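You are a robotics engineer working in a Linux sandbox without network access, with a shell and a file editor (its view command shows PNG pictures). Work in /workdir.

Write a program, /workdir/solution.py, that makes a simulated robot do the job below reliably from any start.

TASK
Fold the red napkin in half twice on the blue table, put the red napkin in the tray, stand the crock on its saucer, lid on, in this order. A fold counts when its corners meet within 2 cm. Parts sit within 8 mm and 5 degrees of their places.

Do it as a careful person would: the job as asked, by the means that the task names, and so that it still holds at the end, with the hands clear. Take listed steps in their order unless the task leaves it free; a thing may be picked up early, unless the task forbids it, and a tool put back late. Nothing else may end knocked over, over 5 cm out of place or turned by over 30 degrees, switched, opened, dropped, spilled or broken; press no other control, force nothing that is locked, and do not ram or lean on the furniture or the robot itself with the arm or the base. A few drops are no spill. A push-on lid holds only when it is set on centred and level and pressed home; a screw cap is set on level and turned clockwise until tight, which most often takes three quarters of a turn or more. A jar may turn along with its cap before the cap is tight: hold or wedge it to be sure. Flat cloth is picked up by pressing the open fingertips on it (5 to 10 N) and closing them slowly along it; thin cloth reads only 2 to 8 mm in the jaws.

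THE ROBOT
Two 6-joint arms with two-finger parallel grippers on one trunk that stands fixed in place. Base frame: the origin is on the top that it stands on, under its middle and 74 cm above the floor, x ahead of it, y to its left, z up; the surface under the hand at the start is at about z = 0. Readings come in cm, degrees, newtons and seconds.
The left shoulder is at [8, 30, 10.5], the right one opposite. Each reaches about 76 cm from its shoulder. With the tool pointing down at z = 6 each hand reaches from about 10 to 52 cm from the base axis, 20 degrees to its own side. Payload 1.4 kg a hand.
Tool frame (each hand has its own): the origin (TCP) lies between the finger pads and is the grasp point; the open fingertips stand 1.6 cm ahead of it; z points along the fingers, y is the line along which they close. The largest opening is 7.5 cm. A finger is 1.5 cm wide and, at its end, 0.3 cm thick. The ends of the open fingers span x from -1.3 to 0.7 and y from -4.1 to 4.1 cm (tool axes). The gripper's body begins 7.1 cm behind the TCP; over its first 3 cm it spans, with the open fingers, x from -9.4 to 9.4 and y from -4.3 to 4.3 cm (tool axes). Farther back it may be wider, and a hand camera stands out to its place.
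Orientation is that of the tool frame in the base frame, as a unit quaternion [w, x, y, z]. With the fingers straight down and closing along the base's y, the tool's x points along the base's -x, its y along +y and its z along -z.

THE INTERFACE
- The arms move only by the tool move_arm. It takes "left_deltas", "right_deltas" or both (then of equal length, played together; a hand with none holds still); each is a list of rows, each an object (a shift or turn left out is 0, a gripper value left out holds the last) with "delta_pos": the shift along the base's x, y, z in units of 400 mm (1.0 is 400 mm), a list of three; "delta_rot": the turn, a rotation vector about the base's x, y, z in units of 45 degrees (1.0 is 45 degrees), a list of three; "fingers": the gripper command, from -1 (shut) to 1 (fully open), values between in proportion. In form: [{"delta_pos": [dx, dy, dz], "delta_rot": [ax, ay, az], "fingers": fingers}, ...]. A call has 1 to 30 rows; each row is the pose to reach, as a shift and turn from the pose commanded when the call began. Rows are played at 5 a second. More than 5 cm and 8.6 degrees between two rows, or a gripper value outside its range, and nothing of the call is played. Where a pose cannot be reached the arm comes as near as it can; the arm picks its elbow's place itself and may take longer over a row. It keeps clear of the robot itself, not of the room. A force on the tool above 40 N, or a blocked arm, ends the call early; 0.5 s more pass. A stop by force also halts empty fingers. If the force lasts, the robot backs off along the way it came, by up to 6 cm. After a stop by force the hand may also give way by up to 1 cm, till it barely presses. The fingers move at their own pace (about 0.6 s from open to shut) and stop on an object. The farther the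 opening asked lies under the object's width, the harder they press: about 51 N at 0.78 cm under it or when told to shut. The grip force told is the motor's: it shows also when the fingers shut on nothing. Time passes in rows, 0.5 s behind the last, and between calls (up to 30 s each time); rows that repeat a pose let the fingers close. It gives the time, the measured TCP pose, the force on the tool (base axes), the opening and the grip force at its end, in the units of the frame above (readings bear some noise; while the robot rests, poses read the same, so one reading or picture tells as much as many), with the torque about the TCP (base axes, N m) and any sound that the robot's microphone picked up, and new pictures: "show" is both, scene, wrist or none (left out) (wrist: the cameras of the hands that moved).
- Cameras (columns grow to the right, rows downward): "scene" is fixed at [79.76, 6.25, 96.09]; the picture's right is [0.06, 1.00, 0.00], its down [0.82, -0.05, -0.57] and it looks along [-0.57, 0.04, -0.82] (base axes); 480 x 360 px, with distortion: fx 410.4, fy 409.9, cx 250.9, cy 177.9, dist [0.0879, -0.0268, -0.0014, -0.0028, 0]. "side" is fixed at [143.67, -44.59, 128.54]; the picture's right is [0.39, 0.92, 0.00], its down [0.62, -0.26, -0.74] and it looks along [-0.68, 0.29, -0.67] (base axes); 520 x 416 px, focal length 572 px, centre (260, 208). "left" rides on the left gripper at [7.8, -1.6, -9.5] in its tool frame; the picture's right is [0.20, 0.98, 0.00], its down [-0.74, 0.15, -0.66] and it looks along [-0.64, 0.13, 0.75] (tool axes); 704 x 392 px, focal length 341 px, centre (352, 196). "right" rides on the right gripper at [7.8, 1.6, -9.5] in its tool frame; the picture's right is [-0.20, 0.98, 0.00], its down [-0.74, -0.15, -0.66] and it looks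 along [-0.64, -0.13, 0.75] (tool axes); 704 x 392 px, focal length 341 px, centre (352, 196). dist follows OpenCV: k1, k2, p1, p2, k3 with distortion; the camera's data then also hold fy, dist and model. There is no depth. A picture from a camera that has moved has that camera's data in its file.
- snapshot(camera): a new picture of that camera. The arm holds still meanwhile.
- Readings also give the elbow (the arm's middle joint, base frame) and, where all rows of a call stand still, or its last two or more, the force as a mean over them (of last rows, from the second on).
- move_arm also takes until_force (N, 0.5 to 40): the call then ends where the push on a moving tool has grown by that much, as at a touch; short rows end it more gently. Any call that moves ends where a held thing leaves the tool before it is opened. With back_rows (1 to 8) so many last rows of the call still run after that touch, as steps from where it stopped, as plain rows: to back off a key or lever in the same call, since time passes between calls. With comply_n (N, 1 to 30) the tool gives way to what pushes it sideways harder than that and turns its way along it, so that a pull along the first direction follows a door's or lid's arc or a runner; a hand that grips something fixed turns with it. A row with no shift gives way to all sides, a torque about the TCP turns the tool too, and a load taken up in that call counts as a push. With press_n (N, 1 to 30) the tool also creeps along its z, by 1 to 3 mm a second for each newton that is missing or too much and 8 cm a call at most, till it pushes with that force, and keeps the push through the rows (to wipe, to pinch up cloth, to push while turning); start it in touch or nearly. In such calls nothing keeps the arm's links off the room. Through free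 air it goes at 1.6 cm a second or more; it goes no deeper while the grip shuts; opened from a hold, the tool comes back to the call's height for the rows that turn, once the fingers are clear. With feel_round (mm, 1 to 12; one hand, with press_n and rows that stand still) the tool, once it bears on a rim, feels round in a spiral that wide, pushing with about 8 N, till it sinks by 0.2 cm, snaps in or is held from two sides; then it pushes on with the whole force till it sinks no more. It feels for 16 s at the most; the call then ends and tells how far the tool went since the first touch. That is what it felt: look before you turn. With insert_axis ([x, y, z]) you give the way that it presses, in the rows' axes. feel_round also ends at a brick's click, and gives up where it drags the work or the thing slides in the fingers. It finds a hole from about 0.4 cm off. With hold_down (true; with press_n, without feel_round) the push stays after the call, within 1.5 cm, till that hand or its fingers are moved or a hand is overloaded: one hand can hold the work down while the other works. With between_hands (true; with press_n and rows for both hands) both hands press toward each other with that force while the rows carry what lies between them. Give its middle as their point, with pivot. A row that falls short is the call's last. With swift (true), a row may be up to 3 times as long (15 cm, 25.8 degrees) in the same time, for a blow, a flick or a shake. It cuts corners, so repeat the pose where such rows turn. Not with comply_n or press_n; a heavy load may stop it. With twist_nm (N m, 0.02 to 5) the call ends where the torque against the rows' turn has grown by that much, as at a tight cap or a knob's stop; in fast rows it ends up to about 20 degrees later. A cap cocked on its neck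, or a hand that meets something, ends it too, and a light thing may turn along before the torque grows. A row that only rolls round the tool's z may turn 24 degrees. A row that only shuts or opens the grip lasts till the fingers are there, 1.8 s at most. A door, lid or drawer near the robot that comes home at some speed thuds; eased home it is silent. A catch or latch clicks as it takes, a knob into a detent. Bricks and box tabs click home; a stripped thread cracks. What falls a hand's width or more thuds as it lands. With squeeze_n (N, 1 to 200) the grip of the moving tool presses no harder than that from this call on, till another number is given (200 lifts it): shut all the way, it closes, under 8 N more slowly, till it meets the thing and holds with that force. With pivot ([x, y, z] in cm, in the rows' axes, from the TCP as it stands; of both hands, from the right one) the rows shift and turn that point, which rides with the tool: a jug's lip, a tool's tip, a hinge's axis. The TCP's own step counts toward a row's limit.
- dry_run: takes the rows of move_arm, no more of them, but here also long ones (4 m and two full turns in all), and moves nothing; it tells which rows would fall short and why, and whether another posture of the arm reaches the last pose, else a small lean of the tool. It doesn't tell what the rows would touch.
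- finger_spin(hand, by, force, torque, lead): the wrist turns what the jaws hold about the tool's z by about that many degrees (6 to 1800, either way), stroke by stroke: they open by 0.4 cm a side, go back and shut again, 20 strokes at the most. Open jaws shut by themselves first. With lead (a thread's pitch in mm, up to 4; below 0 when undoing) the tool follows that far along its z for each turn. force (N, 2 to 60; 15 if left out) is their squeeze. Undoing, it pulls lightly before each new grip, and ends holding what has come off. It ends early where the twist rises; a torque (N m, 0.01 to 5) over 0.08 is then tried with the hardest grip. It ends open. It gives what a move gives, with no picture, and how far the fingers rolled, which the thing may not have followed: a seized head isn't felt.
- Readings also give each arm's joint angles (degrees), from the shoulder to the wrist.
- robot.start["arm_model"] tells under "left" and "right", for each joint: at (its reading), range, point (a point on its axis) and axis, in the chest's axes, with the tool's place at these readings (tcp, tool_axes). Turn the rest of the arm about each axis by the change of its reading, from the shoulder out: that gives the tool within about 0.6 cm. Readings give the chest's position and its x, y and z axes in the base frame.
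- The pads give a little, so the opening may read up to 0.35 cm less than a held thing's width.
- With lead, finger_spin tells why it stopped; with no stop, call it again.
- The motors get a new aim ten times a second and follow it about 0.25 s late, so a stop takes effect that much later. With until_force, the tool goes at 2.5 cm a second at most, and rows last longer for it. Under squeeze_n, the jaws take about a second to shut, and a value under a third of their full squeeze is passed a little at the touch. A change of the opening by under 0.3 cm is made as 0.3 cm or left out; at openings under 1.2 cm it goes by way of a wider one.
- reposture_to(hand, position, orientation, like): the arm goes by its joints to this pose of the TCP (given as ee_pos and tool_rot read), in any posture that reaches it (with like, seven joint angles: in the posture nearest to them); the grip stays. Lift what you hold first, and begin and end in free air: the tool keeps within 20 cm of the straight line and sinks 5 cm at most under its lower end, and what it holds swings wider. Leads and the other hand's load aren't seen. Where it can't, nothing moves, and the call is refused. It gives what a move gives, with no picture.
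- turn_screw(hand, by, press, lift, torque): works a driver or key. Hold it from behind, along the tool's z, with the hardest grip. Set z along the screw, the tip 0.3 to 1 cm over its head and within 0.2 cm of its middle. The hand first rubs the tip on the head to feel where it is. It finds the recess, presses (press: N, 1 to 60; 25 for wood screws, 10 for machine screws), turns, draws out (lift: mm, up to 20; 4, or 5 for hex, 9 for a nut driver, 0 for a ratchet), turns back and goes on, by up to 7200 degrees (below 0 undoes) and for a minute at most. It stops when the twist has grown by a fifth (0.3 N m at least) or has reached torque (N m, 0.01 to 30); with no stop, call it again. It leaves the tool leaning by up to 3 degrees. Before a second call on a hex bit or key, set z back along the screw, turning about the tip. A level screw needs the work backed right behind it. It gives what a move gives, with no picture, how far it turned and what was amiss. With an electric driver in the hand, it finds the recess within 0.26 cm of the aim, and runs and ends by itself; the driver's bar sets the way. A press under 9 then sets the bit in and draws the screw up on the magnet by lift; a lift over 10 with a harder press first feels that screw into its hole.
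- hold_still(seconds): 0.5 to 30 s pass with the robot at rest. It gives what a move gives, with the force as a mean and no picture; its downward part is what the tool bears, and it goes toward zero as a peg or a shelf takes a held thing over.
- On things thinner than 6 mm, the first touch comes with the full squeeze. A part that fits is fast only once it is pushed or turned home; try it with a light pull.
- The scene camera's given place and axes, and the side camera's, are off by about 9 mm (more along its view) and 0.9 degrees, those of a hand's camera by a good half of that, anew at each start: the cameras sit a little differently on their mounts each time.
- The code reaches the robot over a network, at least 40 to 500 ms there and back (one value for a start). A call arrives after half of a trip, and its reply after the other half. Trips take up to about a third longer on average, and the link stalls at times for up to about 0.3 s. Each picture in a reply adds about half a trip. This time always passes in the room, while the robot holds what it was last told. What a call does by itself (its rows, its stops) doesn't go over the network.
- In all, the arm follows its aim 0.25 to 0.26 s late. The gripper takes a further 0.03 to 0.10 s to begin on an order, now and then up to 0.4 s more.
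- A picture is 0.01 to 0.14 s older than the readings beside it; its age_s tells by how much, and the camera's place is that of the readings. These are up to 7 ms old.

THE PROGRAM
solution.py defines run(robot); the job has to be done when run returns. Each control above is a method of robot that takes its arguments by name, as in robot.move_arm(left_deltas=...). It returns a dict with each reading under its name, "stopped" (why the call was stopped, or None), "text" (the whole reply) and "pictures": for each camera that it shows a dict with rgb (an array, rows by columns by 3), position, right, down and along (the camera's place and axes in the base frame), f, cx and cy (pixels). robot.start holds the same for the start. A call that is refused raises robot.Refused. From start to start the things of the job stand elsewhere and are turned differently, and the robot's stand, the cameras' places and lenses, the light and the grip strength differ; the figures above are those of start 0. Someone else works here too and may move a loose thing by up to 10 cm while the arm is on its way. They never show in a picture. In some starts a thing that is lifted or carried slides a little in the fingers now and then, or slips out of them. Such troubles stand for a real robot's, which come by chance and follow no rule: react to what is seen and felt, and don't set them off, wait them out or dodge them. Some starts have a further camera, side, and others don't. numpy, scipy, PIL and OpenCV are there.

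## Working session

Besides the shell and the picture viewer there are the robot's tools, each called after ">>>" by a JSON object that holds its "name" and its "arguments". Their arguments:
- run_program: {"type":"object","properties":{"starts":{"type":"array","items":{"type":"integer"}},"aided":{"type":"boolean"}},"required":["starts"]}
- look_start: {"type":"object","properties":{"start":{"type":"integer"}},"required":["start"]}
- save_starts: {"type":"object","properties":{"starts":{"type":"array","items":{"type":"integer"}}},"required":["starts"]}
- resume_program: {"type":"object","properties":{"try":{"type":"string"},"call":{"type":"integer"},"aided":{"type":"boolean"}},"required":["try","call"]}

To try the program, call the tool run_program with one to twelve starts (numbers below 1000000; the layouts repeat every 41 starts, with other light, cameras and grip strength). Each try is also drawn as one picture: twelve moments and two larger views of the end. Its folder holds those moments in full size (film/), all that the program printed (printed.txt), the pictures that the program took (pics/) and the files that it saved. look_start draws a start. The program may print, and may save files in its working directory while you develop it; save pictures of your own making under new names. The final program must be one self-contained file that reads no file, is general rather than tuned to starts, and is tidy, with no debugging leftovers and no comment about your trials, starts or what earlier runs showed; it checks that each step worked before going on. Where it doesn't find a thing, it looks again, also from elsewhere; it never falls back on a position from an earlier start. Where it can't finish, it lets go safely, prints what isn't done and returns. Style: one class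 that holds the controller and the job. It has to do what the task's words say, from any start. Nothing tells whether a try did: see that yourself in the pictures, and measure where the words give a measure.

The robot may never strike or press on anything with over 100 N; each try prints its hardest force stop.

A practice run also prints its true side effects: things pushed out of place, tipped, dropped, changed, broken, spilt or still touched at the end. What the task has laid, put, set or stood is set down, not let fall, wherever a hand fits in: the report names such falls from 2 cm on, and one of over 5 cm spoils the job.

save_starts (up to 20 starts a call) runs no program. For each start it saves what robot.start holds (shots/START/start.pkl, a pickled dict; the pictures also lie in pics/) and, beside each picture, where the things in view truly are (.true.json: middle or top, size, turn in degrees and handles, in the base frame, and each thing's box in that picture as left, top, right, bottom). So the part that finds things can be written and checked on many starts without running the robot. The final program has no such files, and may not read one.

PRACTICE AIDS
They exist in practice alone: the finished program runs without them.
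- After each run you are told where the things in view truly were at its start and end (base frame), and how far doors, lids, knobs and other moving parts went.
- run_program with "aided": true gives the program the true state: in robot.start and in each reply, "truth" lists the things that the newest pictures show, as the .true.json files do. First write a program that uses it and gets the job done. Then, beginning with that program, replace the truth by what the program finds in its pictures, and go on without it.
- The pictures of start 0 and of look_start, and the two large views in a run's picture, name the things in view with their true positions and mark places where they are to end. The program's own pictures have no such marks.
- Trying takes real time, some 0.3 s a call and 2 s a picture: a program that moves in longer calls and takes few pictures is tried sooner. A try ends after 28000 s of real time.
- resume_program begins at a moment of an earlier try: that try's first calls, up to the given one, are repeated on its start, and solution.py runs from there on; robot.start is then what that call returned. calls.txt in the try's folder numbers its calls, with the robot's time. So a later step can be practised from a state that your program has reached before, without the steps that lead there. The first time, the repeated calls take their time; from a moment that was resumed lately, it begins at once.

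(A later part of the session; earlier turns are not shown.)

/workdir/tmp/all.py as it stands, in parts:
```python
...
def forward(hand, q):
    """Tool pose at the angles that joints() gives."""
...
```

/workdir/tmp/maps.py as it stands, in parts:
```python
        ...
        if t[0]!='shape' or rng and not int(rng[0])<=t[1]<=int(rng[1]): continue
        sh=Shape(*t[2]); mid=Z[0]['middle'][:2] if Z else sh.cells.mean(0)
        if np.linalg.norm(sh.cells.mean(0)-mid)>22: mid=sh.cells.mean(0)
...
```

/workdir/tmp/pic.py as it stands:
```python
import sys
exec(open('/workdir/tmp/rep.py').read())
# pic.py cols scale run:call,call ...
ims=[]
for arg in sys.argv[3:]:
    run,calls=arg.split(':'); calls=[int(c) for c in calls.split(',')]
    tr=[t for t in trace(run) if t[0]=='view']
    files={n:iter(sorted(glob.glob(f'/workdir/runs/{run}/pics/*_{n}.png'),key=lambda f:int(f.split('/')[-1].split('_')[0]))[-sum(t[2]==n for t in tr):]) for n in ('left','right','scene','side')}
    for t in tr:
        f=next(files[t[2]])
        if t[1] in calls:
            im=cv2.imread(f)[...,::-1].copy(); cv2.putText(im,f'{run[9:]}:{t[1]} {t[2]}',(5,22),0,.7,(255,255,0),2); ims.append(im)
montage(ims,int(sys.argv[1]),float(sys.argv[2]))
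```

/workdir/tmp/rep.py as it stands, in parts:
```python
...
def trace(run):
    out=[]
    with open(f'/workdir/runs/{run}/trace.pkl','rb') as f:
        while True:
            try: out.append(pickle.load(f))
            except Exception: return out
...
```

View /workdir/tmp/m.png

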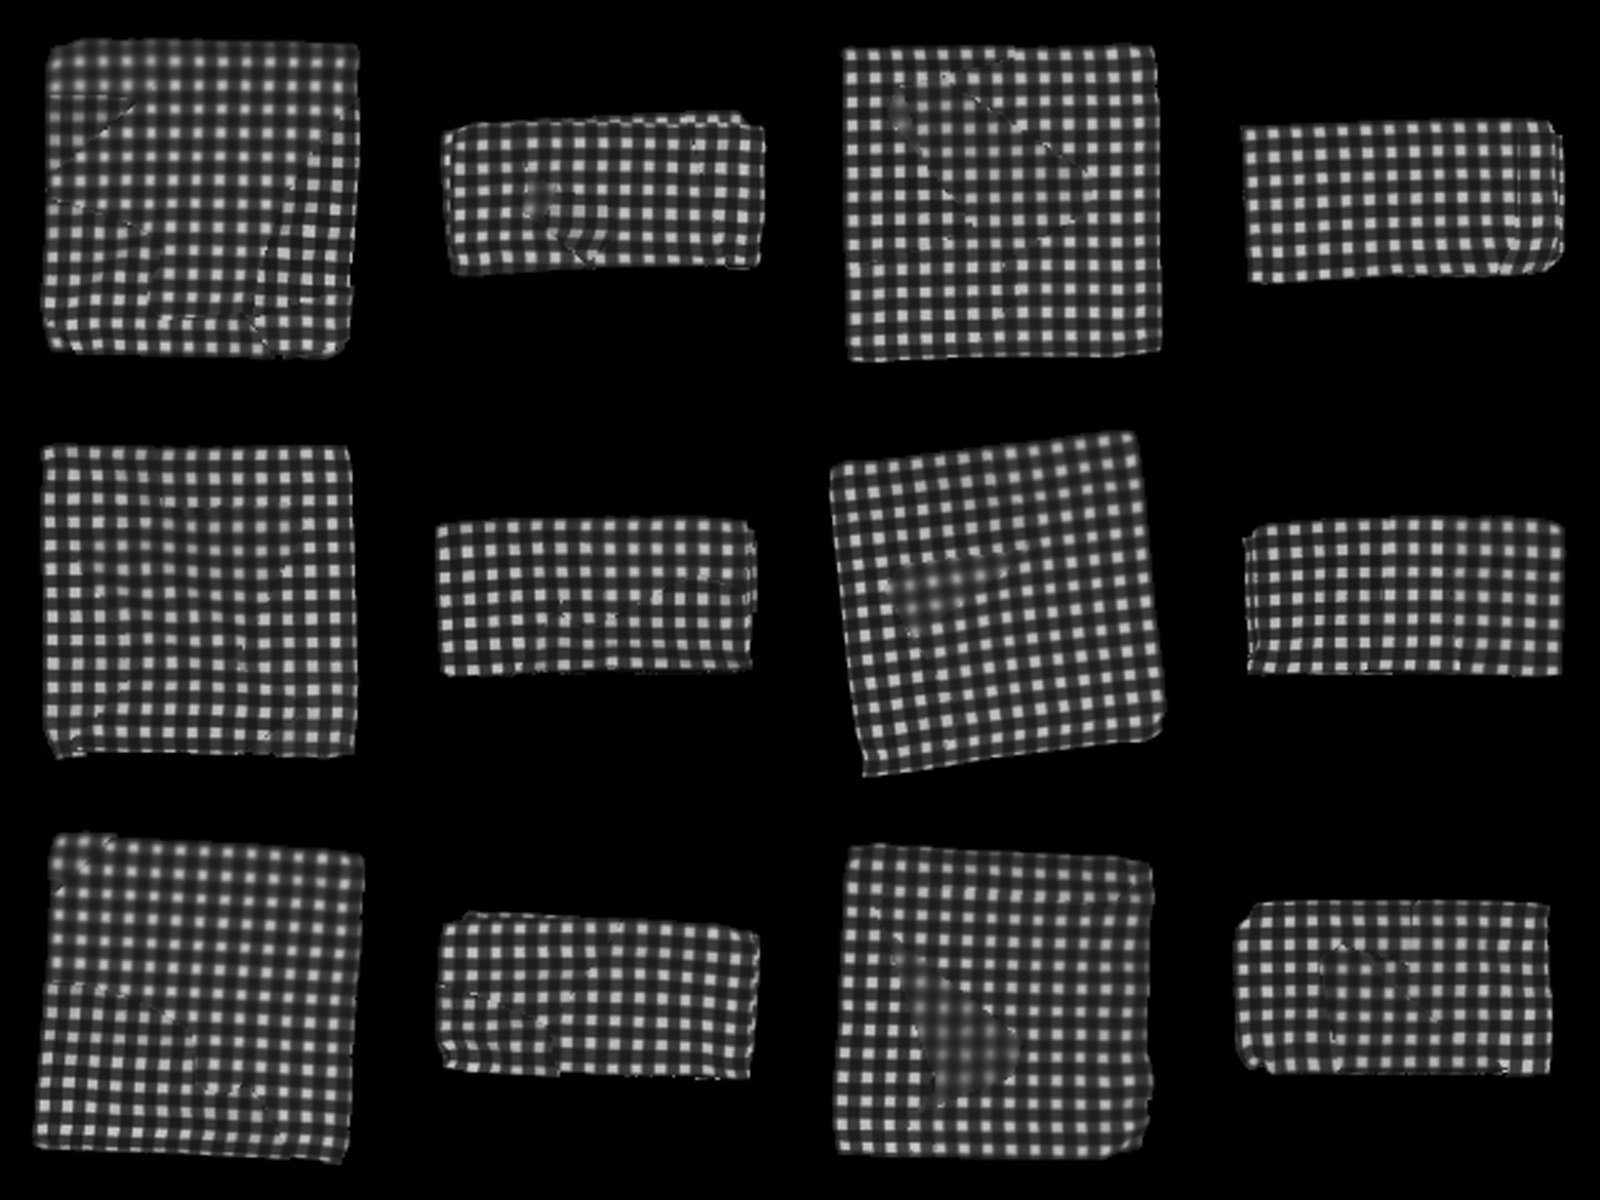

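```bash
cd /workdir; for s in 820 1263 994; do echo == $s; grep -v -E "nap |> lay_out|errors|place err" runs/023_start$s/log.txt | sed -E 's/ y \[[^]]*\] z \[[^]]*\]//; s/box \[\[.*\]\] sides/sides/' | cut -c1-170 | head -48; done
```

```text
== 820
[21 27s] zone [37.5 12.   0. ] 0.0 left ()
[21 27s] > spread
[24 30s]  map area 187 sides [16.49 16.21 15.83 10.02] blunt [1.87 1.49 1.57 1.55] ragged 2.37
[24 30s]  > draw_out shape187
[30 40s]   pinch left [35.3, 0.8] at [35.47  2.62  0.25] op 4.0 w 0.31 corner 3 at 5.2
[38 55s]   map area 287 sides [17.63 27.08 16.43 27.2 ] blunt [8.19 0.79 1.52 5.88] ragged 5.67
[43 64s]   pinch right [28.7, 7.0] at [29.25  8.98  0.28] op 4.0 w 0.18 corner 1 at 3.1
[43 64s]  > open_out
[50 78s]   let_go {'left': '[24.9, 27.6, 3.9]'}
[56 84s]   map area 581 sides [31.45 19.41 30.77 31.08] blunt [0.88 1.52 9.7  2.66] ragged 8.12
[56 84s]   let_go {'right': '[24.3, -3.7, 3.5]'}
[66 94s]  map area 529 sides [32.31 28.64 22.52 29.02] blunt [ 0.8   1.74 13.34  0.6 ] ragged 10.42
[66 94s]  > draw_out shape529
[74 107s]   pinch left [25.2, -6.5] at [25.77 -4.94  0.46] op 4.0 w 0.16 corner 1 at 1.7
[82 123s]   map area 405 sides [12.96 39.28 14.1  33.57] blunt [6.46 0.41 2.77 3.53] ragged 4.16
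[88 133s]   pinch right [32.4, -3.5] at [32.83 -1.59  0.13] op 4.0 w 0.23 corner 3 at 0.5
[88 133s]  > open_out
[94 146s]   let_go {'left': '[24.0, 32.5, 3.7]'}
[100 151s]   map area 613 sides [28.84 27.55 26.56 32.09] blunt [ 0.59  0.89 11.85  4.04] ragged 8.96
[106 162s]   pinch left [40.5, 13.5] at [38.61 13.13  0.05] op 4.0 w 0.13 corner 2 at 0.4
[111 174s]   let_go {'left': '[24.0, 25.5, 1.8]'}
[117 180s]   map area 802 sides [26.59 30.85 26.27 30.5 ] blunt [0.32 0.37 2.96 0.69] ragged 1.49
[117 180s]   let_go {'right': '[24.1, -1.4, 2.0]'}
[125 188s]  map area 791 sides [26.22 31.26 25.16 30.17] blunt [0.1  0.21 0.11 0.53] ragged 0.40
[125 188s]  > take_side {r:([44.6, -4.3] [-0.7, 0.7]) l:([49.2, 23.9] [-0.8, -0.6])}
[133 200s]   pinch right [44.6, -4.3] at [43.13 -2.95  0.28] op 4.0 w 0.03 corner 0 at 4.8
[133 200s]   pinch left [49.2, 23.9] at [47.81 22.53 -0.04] op 4.0 w 0.0 corner 1 at 4.6
[133 200s]   let_go {'left': '[46.8, 22.4, 1.7]'}
[139 206s]   map area 677 sides [24.71 31.74 25.96 28.72] blunt [0.87 2.14 1.55 0.74] ragged 4.63
[145 216s]   pinch left [49.4, 23.8] at [48.34 22.51 -0.07] op 4.0 w 0.18 corner 1 at 0.6
[145 216s]   let_go {'right': '[42.8, -2.6, 1.7]'}
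[151 221s]   map area 311 sides [28.   15.1  25.02 18.68] blunt [0.53 4.89 0.44 0.56] ragged 7.87
[157 231s]   pinch right [45.8, -4.2] at [44.64 -2.63  0.29] op 4.0 w 0.0 corner 0 at 4.9
[157 231s]   let_go {'right': '[44.3, -2.0, 2.4]'}
[163 237s]   map area 329 sides [27.77 17.45 25.   19.15] blunt [0.5  7.4  0.38 0.55] ragged 8.79
[169 247s]   pinch right [46.4, -4.2] at [44.64 -2.4   0.34] op 5.0 w 0.0 corner 0 at 5.5
[169 247s]   let_go {'right': '[44.3, -1.7, 2.5]'}
[175 254s]   map area 325 sides [28.95  7.66 24.63 18.23] blunt [0.57 0.23 0.59 0.55] ragged 2.19
[182 265s]   pinch right [46.9, -3.8] at [44.78 -1.76  0.29] op 6.0 w 0.21 corner 0 at 0.6
[182 265s]  < take_side {r:[44.8, -1.8, 0.3] l:[48.3, 22.5, -0.1]}
[188 278s]  let_go {'left': '[24.4, 25.7, 1.6]', 'right': '[24.3, -1.1, 1.8]'}
[191 282s] > put_down
[193 286s] real 1348
== 1263
[21 27s] zone [35. 10.  0.] 0.0 left ()
[21 27s] > spread
[24 33s]  map area 243 sides [18.59 19.56 16.5  19.29] blunt [1.45 0.68 4.83 5.77] ragged 4.91
[24 33s]  > draw_out shape243
[31 46s]   pinch left [35.6, 6.2] at [33.71  5.38  0.15] op 4.0 w 0.18 corner 1 at 2.8
[39 62s]   map area 412 sides [21.51 27.64 16.34 29.91] blunt [3.11 2.02 6.33 1.92] ragged 2.92
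[45 70s]   pinch right [33.6, -0.5] at [33.5   1.37  0.25] op 4.0 w 0.23 corner 3 at 0.3
[45 70s]  > open_out
[51 82s]   let_go {'left': '[22.0, 27.5, 3.7]'}
[57 88s]   map area 639 sides [28.37 31.72 21.15 31.45] blunt [0.12 2.42 8.28 0.83] ragged 6.58
[57 88s]   let_go {'right': '[21.7, -7.1, 3.9]'}
[67 101s]  map area 612 sides [23.6  38.67 23.86 36.66] blunt [12.54  2.6   2.99  9.83] ragged 7.73
[67 101s]  > draw_out shape612
[74 113s]   pinch left [39.0, 11.4] at [37.1  11.59 -0.06] op 4.0 w 0.16 corner 0 at 2.3
[82 130s]   map area 343 sides [ 7.79 37.06 18.18 33.13] blunt [0.41 3.56 9.43 2.56] ragged 4.40
[88 138s]   pinch right [35.6, -5.5] at [35.27 -3.46  0.2 ] op 4.0 w 0.16 corner 2 at 0.3
[88 138s]  > open_out
[94 150s]   let_go {'left': '[22.1, 30.4, 3.9]'}
[100 156s]   map area 491 sides [33.89 41.65  3.24 50.81] blunt [19.69  0.75  4.02  1.27] ragged 9.38
[106 165s]   pinch left [38.5, 9.8] at [36.62  9.58 -0.05] op 4.0 w 0.23 corner 1 at 0.7
[111 177s]   let_go {'left': '[21.6, 23.7, 1.9]'}
[117 184s]   map area 773 sides [25.29 30.86 25.25 31.19] blunt [0.57 0.38 3.34 1.11] ragged 1.37
[117 184s]   let_go {'right': '[21.7, -3.5, 2.2]'}
[127 196s]  map area 805 sides [25.01 31.75 25.54 31.41] blunt [0.6  0.16 0.29 1.08] ragged 1.37
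[127 196s]  > take_side {r:([41.7, -2.9] [-0.8, 0.6]) l:([41.5, 26.1] [-0.8, -0.7])}
[134 206s]   pinch right [41.7, -2.9] at [40.19 -1.66  0.31] op 4.0 w 0.18 corner 3 at 0.3
[134 206s]   pinch left [41.5, 26.1] at [39.66 26.04 -0.14] op 4.0 w 0.13 corner 0 at 0.6
[134 206s]  < take_side {r:[40.2, -1.7, 0.3] l:[39.7, 26.0, -0.1]}
[139 218s]  let_go {'left': '[21.6, 24.3, 1.8]', 'right': '[21.6, -4.2, 2.0]'}
[146 223s]     ! move_arm ['right hand out of reach, approached as far as the arm can: row 1 (row 1: the arm would meet the other arm; short by 0.5 cm and 14.0 degrees)']
[151 230s]  map area 990 sides [31.79 30.98 31.26 32.31] blunt [1.19 0.69 1.78 0.84] ragged 0.78
[151 230s]  > smooth [[47.7, 26.4], [16.0, 24.2], [19.2, -6.6], [50.4, -5.8]] (0)
[159 243s]  > smooth [[47.7, 26.4], [16.0, 24.2], [19.2, -6.6], [50.4, -5.8]] (2)
[170 258s]  map area 981 sides [31.5  31.27 31.04 31.74] blunt [0.94 0.59 0.86 0.71] ragged 0.58
[170 258s] < spread {r:([35.1, -4.0] [0.0, 0.0]) l:([31.7, 22.5] [0.0, 0.0])}
[170 258s] variant 4.5 3.6
[170 258s] > fold_once {r:([35.1, -4.0] [0.0, 0.0]) l:([31.7, 22.5] [0.0, 0.0])}
[177 275s]  pinch right [35.1, -4.0] at [35.28 -4.34  0.42] op 4.5 w 0.2 corner 3 at 12.9
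[177 275s]  pinch left [31.7, 22.5] at [32.03 22.95  0.17] op 4.5 w 0.18 corner 0 at 13.4
[180 275s]  P pinched (26.8, 41.7) 0-1 [-26.4  -1.7] z 1.0 0.1 at [44.9 25.5] 3-2 [-26.7  -1.8] z 0.6 0.1 at [48.8 -4.9] top 3.4
[180 275s]  > lay {l:(([50.5, 23.7, 16.5]) ([40.8, 23.7, 6.5]) ([35.9, 23.7, 4.0]) ([31.0, 23.7, 2.0])) r:(([50.5, -3.7, 16.5]) ([40.8, -3.7, 6.5]) ([35.9, -3.7, 4.0]) ([
[183 283s]   P held (2.5, 32.2) 0-1 [-1.1  1.4] z 0.1 0.1 at [44.6 24.9] 3-2 [-1.1  2.3] z 0.1 0.1 at [44.7 -5.9] top 3.2
[183 283s]   lean [45, 57]
[183 283s]   let_go {'left': '[31.4, 23.3, 2.4]', 'right': '[31.2, -3.4, 2.4]'}
[195 298s]  map area 500 sides [15.34 31.69 16.14 32.2 ] blunt [1.33 0.07 0.54 0.97] ragged 0.70
[195 298s]  NEAT yes (2.5, 32.3)
[195 298s]  P lies (2.5, 32.3) 0-1 [-1.   1.4] z 0.2 0.1 at [44.5 25. ] 3-2 [-1.1  2.3] z 0.1 0.1 at [44.7 -5.9] top 1.8
[195 298s] < fold_once [[44.9, 26.1], [29.6, 25.6], [29.3, -6.1], [45.4, -6.1]]
== 994
[21 27s] zone [ 33.5 -21.    0. ] 0.0 right ()
[21 27s] > spread
[26 36s]  map area 282 sides [19.05 22.15 22.4  13.21] blunt [1.93 1.26 4.08 1.84] ragged 4.61
[26 36s]  > draw_out shape282
[32 47s]   pinch right [31.6, -12.5] at [ 31.45 -14.36   0.07] op 4.0 w 0.18 corner 1 at 3.1
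[42 68s]   map area 460 sides [21.97 55.16  7.44 40.33] blunt [ 0.26 10.41  1.2   1.91] ragged 4.36
[48 80s]   pinch left [33.6, -9.9] at [ 34.48 -11.84   0.03] op 4.0 w 0.26 corner 3 at 0.8
[48 80s]  > open_out
[54 94s]   let_go {'right': '[19.9, -39.2, 3.8]'}
[60 100s]   map area 637 sides [26.14 35.12 27.92 25.32] blunt [ 0.21  0.12 12.84  3.77] ragged 7.53
[66 110s]   pinch right [37.8, -18.3] at [ 35.95 -18.78  -0.21] op 4.0 w 0.15 corner 0 at 1.5
[71 124s]   let_go {'right': '[19.7, -33.2, 1.7]'}
[79 136s]   map area 737 sides [26.4  29.58 24.01 31.66] blunt [0.35 4.65 1.31 1.  ] ragged 2.70
[79 136s]   let_go {'left': '[20.1, -8.9, 1.6]'}
[88 148s]  map area 757 sides [24.82 29.52 25.01 31.23] blunt [0.32 0.54 0.61 1.07] ragged 0.78
[88 148s]  > take_side {l:([15.6, -8.3] [0.8, -0.6]) r:([21.4, -34.7] [0.6, 0.8])}
[94 159s]   pinch left [15.6, -8.3] at [17.62 -9.18  0.37] op 4.0 w 0.34 corner 3 at 2.4
[94 159s]   pinch right [21.4, -34.7] at [ 23.18 -33.72   0.05] op 4.0 w 0.2 corner 0 at 3.1
[94 159s]  < take_side {l:[17.6, -9.2, 0.4] r:[23.2, -33.7, 0.1]}
[100 172s]  let_go {'left': '[20.1, -7.3, 2.4]', 'right': '[20.1, -35.2, 1.7]'}
[110 184s]  map area 780 sides [25.   30.82 25.03 32.01] blunt [0.4  1.38 0.58 1.29] ragged 0.98
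[110 184s]  > take_side {l:([41.3, -6.2] [-0.7, -0.7]) r:([41.1, -35.5] [-0.7, 0.7])}
[118 196s]   pinch left [41.3, -6.2] at [39.79 -7.43  0.27] op 4.0 w 0.0 corner 2 at 5.2
[118 196s]   pinch right [41.1, -35.5] at [ 39.49 -34.34  -0.13] op 4.0 w 0.18 corner 1 at 0.9
[118 196s]   let_go {'left': '[39.2, -8.3, 3.0]'}
[124 202s]   map area 680 sides [25.44 29.19 25.97 27.4 ] blunt [0.57 1.74 0.38 2.92] ragged 3.89
[130 212s]   pinch left [42.2, -6.7] at [40.6  -7.88  0.21] op 4.0 w 0.0 corner 2 at 5.2
[130 212s]   let_go {'left': '[40.2, -8.7, 2.6]'}
[136 219s]   WATCH {'tray': array([36.23,  9.46, -0.44,  0.  ])}
[136 219s]   map area 684 sides [25.26 31.9  26.05 31.72] blunt [0.34 1.71 0.42 6.25] ragged 6.76
[143 230s]   pinch left [42.7, -6.9] at [40.66 -8.32  0.28] op 5.0 w 0.15 corner 2 at 1.8
[143 230s]  < take_side {l:[40.7, -8.3, 0.3] r:[39.5, -34.3, -0.1]}
[148 243s]  let_go {'left': '[20.2, -7.5, 2.3]', 'right': '[20.1, -35.0, 1.7]'}
[154 250s]  WATCH {'tray': array([32.38,  9.52, -0.61,  0.  ])}
[156 252s]  map area 970 sides [31.32 31.67 30.98 31.34] blunt [1.25 1.36 2.39 0.31] ragged 1.01
[156 252s]  zone [ 34.  -21.5   0. ] 0.0 right ()
[161 257s]  map area 973 sides [31.   31.77 31.22 31.36] blunt [1.09 1.24 2.37 0.48] ragged 1.00
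[161 257s]  > smooth [[48.0, -3.9], [17.0, -5.3], [17.5, -37.1], [48.6, -35.3]] (0)
[170 272s]  > smooth [[48.0, -3.9], [17.0, -5.3], [17.5, -37.1], [48.6, -35.3]] (1 2)
[176 282s] > put_down
[178 285s] real 1232
```

```bash
cd /workdir; cat tmp/maps.py; sed -i 's/Shape(\*t\[2\])/Shape(*(t[2] if len(t[2])==4 else (t[2][0],None,*t[2][1:])))/' tmp/maps.py
```

```text
import sys
exec(open('/workdir/tmp/rep.py').read())
# maps.py RUN SIZE MAXCOLS starts...
run=sys.argv[1]; S=int(sys.argv[2]); M=int(sys.argv[3]); rows=[]
for s in sys.argv[4:]:
    s,*rng=s.split(':'); T=trace(f'{run}_start{s}'); Z=[t[2] for t in T if t[0]=='zone']; ims=[]
    for t in T:
        if t[0]!='shape' or rng and not int(rng[0])<=t[1]<=int(rng[1]): continue
        sh=Shape(*t[2]); mid=Z[0]['middle'][:2] if Z else sh.cells.mean(0)
        if np.linalg.norm(sh.cells.mean(0)-mid)>22: mid=sh.cells.mean(0)
        im=np.full((S,S,3),40,np.uint8); k=S/52; px=lambda p:np.round(S/2-(np.array(p)[...,:2]-mid)[...,::-1]*k).astype(np.int32)
        P=px(sh.cells).clip(0,S-1); im[P[:,1],P[:,0]]=(200,90,60); im=cv2.morphologyEx(im,cv2.MORPH_CLOSE,np.ones((2,2),np.uint8))
        if t[3]:
            for i,c in enumerate(t[3]['own_corners']): cv2.circle(im,tuple(px(c).tolist()),3,[(255,255,0),(0,255,0),(0,255,255),(255,255,255)][i],-1 if c[2]<0.35 else 1)
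        cv2.putText(im,f"{s}:{t[1]}"+(f" {t[3]['lies_open']}" if t[3] else ''),(2,11),0,.38,(255,255,255)); im[0]=90; im[:,0]=90; ims.append(im)
    for i in range(0,len(ims),M): rows.append(ims[i:i+M])
n=max(len(r) for r in rows)
cv2.imwrite('/workdir/tmp/m.png',np.vstack([np.hstack(r+[np.zeros((S,S,3),np.uint8)]*(n-len(r))) for r in rows])[...,::-1])
```

```bash
cd /workdir; sed -i 's/sh=Shape(\*t\[2\])/sh=Shape(*(t[2] if len(t[2])==4 else (t[2][0],None,*t[2][1:])))/' tmp/maps.py; rm -f tmp/m.png; timeout 300 python3 tmp/maps.py 023 170 11 820:0:130 1263 994:0:145 1082 907 1174 1272 1218:0:150 952:0:150
```

```text
(no output)
```

View /workdir/tmp/m.png

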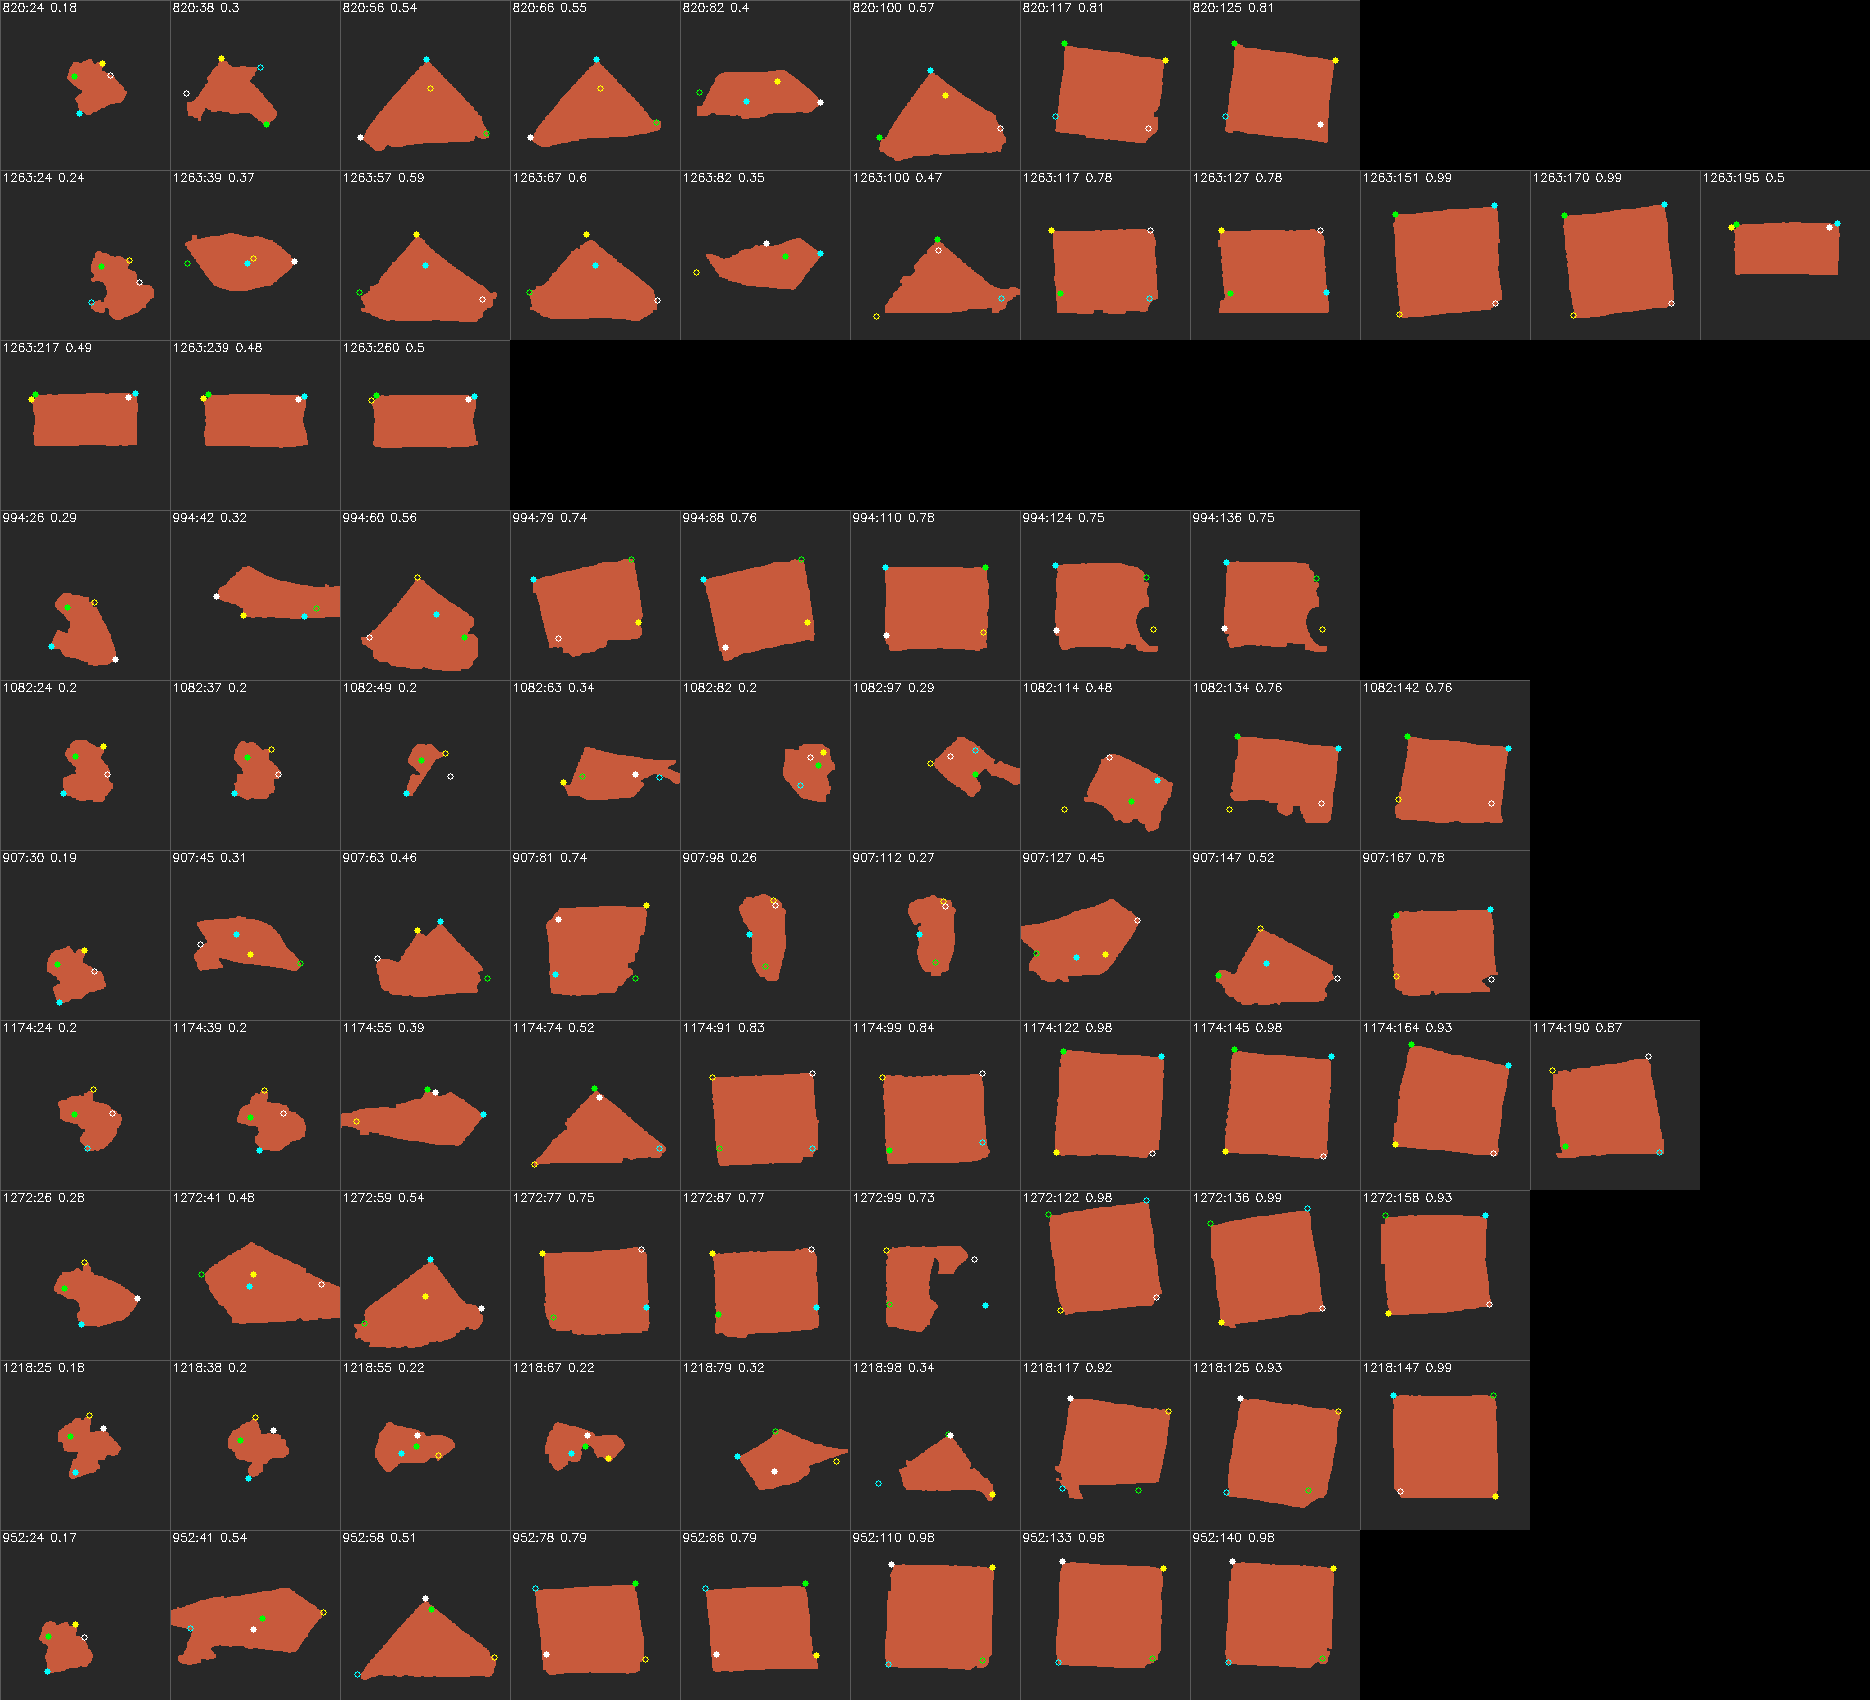

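```bash
cd /workdir; for s in 1174:110 1272:110 952:105; do echo == $s; awk -v c=${s#*:} '{n=substr($1,2)+0; if(n>=c) print}' runs/023_start${s%:*}/log.txt | grep -v -E "> lay_out|errors|place err|nap held" | sed -E 's/ y \[[^]]*\] z \[[^]]*\]//; s/box \[\[.*\]\] sides/sides/; s/sides [0-9. |]* diag.*//' | cut -c1-190 | head -24; done
```

```text
== 1174:110
[112 162s]  let_go {'left': '[23.7, 17.2, 1.7]', 'right': '[23.6, -10.0, 1.6]'}
[122 172s]  map area 987 sides [32.07 31.95 30.32 31.83] blunt [1.15 0.74 2.07 0.73] ragged 0.74
[122 172s]     nap  [[22.5, 18.6, 0.2], [53.4, 16.4, 0.1], [52.0, -13.7, 0.1], [22.4, -10.9, 1.0]] 0.98 1.0 
[122 172s]  > smooth [[54.2, 17.4], [22.2, 19.5], [21.7, -12.5], [51.9, -14.3]] (0)
[130 186s]  > smooth [[54.2, 17.4], [22.2, 19.5], [21.7, -12.5], [51.9, -14.3]] (2)
[145 206s]  map area 943 sides [30.87 31.27 30.38 30.38] blunt [0.72 0.41 0.65 0.67] ragged 0.42
[145 206s]     nap  [[22.9, 18.7, 0.2], [54.1, 16.1, 0.1], [52.0, -13.7, 0.1], [21.5, -11.3, 0.7]] 0.98 1.0 
[145 206s] < spread {r:([36.3, -10.2] [0.0, 0.0]) l:([38.3, 15.7] [0.0, 0.0])}
[145 206s] variant 4.5 6.0
[145 206s] > fold_once {r:([36.3, -10.2] [0.0, 0.0]) l:([38.3, 15.7] [0.0, 0.0])}
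[153 217s]  pinch right [36.3, -10.2] at [ 36.49 -10.68   0.28] op 4.5 w 0.17 corner 3 at 13.8
[153 217s]  pinch left [38.3, 15.7] at [38.74 15.96  0.11] op 4.5 w 0.0 corner 0 at 13.6
[156 217s]  P pinched (30.4, 42.2) 0-1 [-30.5   4.9] z 0.3 0.1 at [55.6 14. ] 3-2 [-26.9   4.5] z 0.7 0.1 at [ 49.3 -15.7] top 2.2
[156 217s]  X fold_once the napkin could not be pinched
[156 217s] Unfinished('the napkin could not be pinched')
[156 217s] > put_down
[156 217s]  let_go {'left': '[38.3, 16.2, 1.8]', 'right': '[36.2, -10.9, 1.1]'}
[159 221s] > spread
[164 226s]  map area 936 sides [31.51 32.18 27.7  31.16] blunt [1.13 0.77 0.14 0.32] ragged 0.55
[164 226s]     nap  [[25.1, 18.9, 0.3], [55.6, 14.0, 0.1], [49.3, -15.7, 0.1], [22.4, -11.2, 0.7]] 0.93 2.2 
[164 226s]  > take_side {r:([48.4, -14.6] [-0.6, 0.8]) l:([54.4, 13.5] [-0.8, -0.5])}
[172 236s]   pinch right [48.4, -14.6] at [ 47.16 -13.08   0.07] op 4.0 w 0.17 corner 2 at 0.6
[172 236s]   pinch left [54.4, 13.5] at [54.03 11.63 -0.09] op 4.0 w 0.17 corner 1 at 0.6
[172 236s]  < take_side {r:[47.2, -13.1, 0.1] l:[54.0, 11.6, -0.1]}
== 1272:110
[112 188s]  let_go {'left': '[24.0, -14.3, 2.4]', 'right': '[26.4, -42.0, 1.4]'}
[113 188s]     ! move_arm ["left hand out of reach, approached as far as the arm can: row 1 (row 1: the arm can't take that pose from this posture; short by 0.0 cm and 5.0 degrees)"]
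[122 200s]  map area 962 sides [30.45 31.6  31.73 30.99] blunt [0.82 1.46 2.57 0.55] ragged 0.99
[122 200s]     nap  [[21.9, -13.8, 0.4], [51.1, -10.1, 0.7], [55.3, -40.0, 0.4], [25.7, -43.1, 1.1]] 0.98 1.3 
[122 200s]  > smooth [[51.2, -9.5], [21.0, -13.3], [24.1, -44.7], [55.5, -40.2]] ()
[122 200s]  > smooth [[51.2, -9.5], [21.0, -13.3], [24.1, -44.7], [55.5, -40.2]] (1 2)
[136 221s]  map area 981 sides [31.38 31.75 31.17 31.  ] blunt [0.76 0.74 0.34 0.52] ragged 0.66
[136 221s]     nap  [[18.0, -11.1, 0.1], [48.4, -7.5, 0.7], [52.9, -37.4, 0.4], [22.3, -41.8, 0.7]] 0.99 1.0 
[136 221s] < spread {l:([33.2, -11.1] [0.0, 0.0]) r:([37.2, -37.4] [0.0, 0.0])}
[136 221s] variant 6.0 6.0
[136 221s] > fold_once {l:([33.2, -11.1] [0.0, 0.0]) r:([37.2, -37.4] [0.0, 0.0])}
[143 240s]  pinch left [33.2, -11.1] at [ 33.11 -10.78   0.94] op 6.0 w 0.0 corner 0 at 12.7
[143 240s]  pinch right [37.2, -37.4] at [ 37.36 -37.78   0.21] op 6.0 w 0.22 corner 3 at 13.8
[146 240s]  P pinched (29.9, 42.1) 0-1 [-29.9  -1. ] z 0.1 0.6 at [50.7 -9.1] 3-2 [-27.1  -1.5] z 0.8 0.2 at [ 50.8 -39.6] top 2.9
[146 240s]  X fold_once the napkin could not be pinched
[146 240s] Unfinished('the napkin could not be pinched')
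[146 240s] > put_down
[146 240s]  let_go {'left': '[33.1, -10.9, 3.0]', 'right': '[36.9, -37.3, 1.5]'}
[149 245s] > spread
[158 256s]  map area 928 sides [30.81 30.8  28.44 32.3 ] blunt [2.3  0.78 0.41 0.75] ragged 0.77
[158 256s]     nap  [[20.8, -10.1, 0.1], [50.7, -9.1, 0.6], [50.8, -39.6, 0.2], [23.7, -41.1, 0.7]] 0.93 2.3 
[158 256s]  > take_side {l:([49.1, -9.7] [-0.7, -0.7]) r:([49.9, -38.5] [-0.7, 0.7])}
[165 266s]      moved tray [38.0, 5.1, 1.1] [36.5, 5.0, 1.1] tilt 0
[166 268s]      moved tray [36.5, 5.0, 1.1] [36.2, 5.2, 1.1] tilt 0
== 952:105
[110 166s]  map area 998 sides [31.53 32.53 31.46 31.44] blunt [1.05 0.86 1.88 0.61] ragged 0.96
[110 166s]     nap  [[52.1, -17.5, 0.1], [23.6, -14.3, 1.7], [22.4, 14.4, 0.5], [53.2, 13.4, 0.1]] 0.98 1.7 
[110 166s]  > smooth [[53.6, 13.9], [22.1, 16.0], [21.1, -16.5], [52.5, -17.5]] (0)
[119 181s]  > smooth [[53.6, 13.9], [22.1, 16.0], [21.1, -16.5], [52.5, -17.5]] (2)
[120 181s]      moved crock lid [12.5, -11.4, 2.0] [12.3, -10.9, 2.0] tilt 0
[121 182s]      moved crock lid [12.3, -10.9, 2.0] [10.4, -5.8, 2.0] tilt 0
[129 193s]  WATCH {'lid': array([10.43, -5.68, -0.  ])}
[133 199s]  map area 971 sides [31.54 32.14 30.89 30.9 ] blunt [0.74 0.95 2.84 0.67] ragged 1.30
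[133 199s]     nap  [[52.0, -17.8, 0.1], [24.3, -14.5, 1.6], [23.0, 14.5, 0.4], [54.1, 13.2, 0.1]] 0.98 1.6 
[133 199s]  zone [35.5  0.   0. ] 0.0 left ()
[140 210s]  map area 979 sides [31.33 32.11 30.9  31.76] blunt [1.1  0.85 2.1  0.84] ragged 1.36
[140 210s]     nap  [[52.0, -17.8, 0.1], [24.3, -14.5, 1.6], [23.0, 14.5, 0.4], [54.1, 13.2, 0.1]] 0.98 1.6 
[140 210s]  > smooth [[54.2, 14.0], [22.9, 15.8], [21.6, -16.3], [52.4, -17.7]] ()
[140 210s]  > smooth [[54.2, 14.0], [22.9, 15.8], [21.6, -16.3], [52.4, -17.7]] (2)
[153 231s]  map area 961 sides [31.38 32.04 30.44 30.6 ] blunt [0.66 0.75 1.91 0.66] ragged 0.97
[153 231s]     nap  [[52.3, -17.9, 0.1], [23.6, -15.9, 0.9], [22.7, 13.9, 0.4], [53.9, 13.2, 0.1]] 0.98 1.1 
[153 231s] < spread {r:([37.0, -14.5] [0.0, 0.0]) l:([38.0, 12.0] [0.0, 0.0])}
[153 231s] variant 6.0 4.6
[153 231s] > fold_once {r:([37.0, -14.5] [0.0, 0.0]) l:([38.0, 12.0] [0.0, 0.0])}
[160 247s]  pinch right [37.0, -14.5] at [ 37.48 -14.5    0.16] op 6.0 w 0.16 corner 1 at 11.0
[160 247s]  pinch left [38.0, 12.0] at [38.11 12.5   0.16] op 6.0 w 0.19 corner 2 at 12.2
[163 247s]  P pinched (27.6, 41.4) 0-1 [25.6 -2.3] z 0.1 1.0 at [ 26.2 -15.7] 3-2 [27.6 -0.8] z 0.1 0.4 at [25.7 14.1] top 3.2
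[163 247s]  > lay {l:(([45.0, 10.6, 16.5]) ([35.3, 10.6, 6.5]) ([30.4, 10.6, 4.0]) ([25.5, 10.6, 2.0])) r:(([45.0, -16.6, 16.5]) ([35.3, -16.6, 6.5]) ([30.4, -16.6, 4.0]) ([25.5, -16.6, 2.0]
[166 254s]   P held (4.5, 31.1) 0-1 [ 4.4 -0.8] z 0.1 0.7 at [ 36.1 -18.3] 3-2 [ 1.5 -1.7] z 0.1 0.1 at [37.6 11.9] top 3.4
```

```bash
cd /workdir; rm -f tmp/m.png; timeout 100 python3 tmp/pic.py 3 0.9 023_start1272:136,144,146; grep -E "zone|place err|moved|WATCH" runs/023_start1272/log.txt | cut -c1-200; python3 - <<'EOF'
exec(open('/workdir/tmp/rep.py').read())
T=trace('023_start1272')
v=[t for t in T if t[0]=='view' and t[1]==144][0]; print(v[6]['tray'], v[7]['tray'])
e=[t for t in T if t[0]=='ev' and t[2]=='pinch'][0]; print(e[3]['grips']['left'])
for t in T:
    if t[0]=='move' and 137<=t[1]<=143: print(t[1],t[3]['left_ee_pos'],t[3]['left_force'],t[3]['left_width'],forward('left',t[2]['left'])[0])
EOF
```

```text
[21 27s] place err saucer [-0.22 -0.11] lid [0.05 0.01] crock [-0.13 -0.04] tray [0.04 0.01] yaw -0.37657252594810553
[21 27s] zone [ 32.5 -27.5   0. ] 5.0 right ()
[165 266s]      moved tray [38.0, 5.1, 1.1] [36.5, 5.0, 1.1] tilt 0
[166 268s]      moved tray [36.5, 5.0, 1.1] [36.2, 5.2, 1.1] tilt 0
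[38.04  5.01 -0.38  0.47] {'name': 'tray', 'centre': [38.0, 5.0, 1.1], 'size': [24.0, 26.0, 2.2], 'yaw': 90.0, 'tilt': 0, 'foot_top_z': [0.0, 2.2]}
(array([ 33.17, -11.11]), array([[-0.15,  0.99,  0.04],
       [ 0.95,  0.15, -0.26],
       [-0.26,  0.  , -0.97]]), array([0., 0.]))
137 [33.01, -11.56, 11.67] [-10.4, 14.0, -6.2] 6.05 [36.34 -4.81 17.75]
138 [32.88, -11.79, 4.08] [6.5, -9.3, 2.3] 6.05 [ 33.03 -11.88  11.22]
139 [32.94, -11.84, 4.55] [-0.7, 1.6, -0.9] 6.05 [ 33.03 -11.88   4.72]
140 [33.0, -11.87, 4.62] [3.4, -5.0, 0.8] 6.05 [ 33.17 -11.95   5.37]
141 [32.98, -11.88, 3.07] [6.2, -8.2, 9.4] 6.05 [ 33.25 -11.99   5.55]
142 [32.99, -12.13, 3.11] [2.1, -3.4, 5.9] 0.0 [ 33.25 -11.99   1.68]
143 [33.01, -11.97, 5.16] [-5.9, 8.3, -3.6] 0.0 [ 33.25 -11.99   1.69]
```

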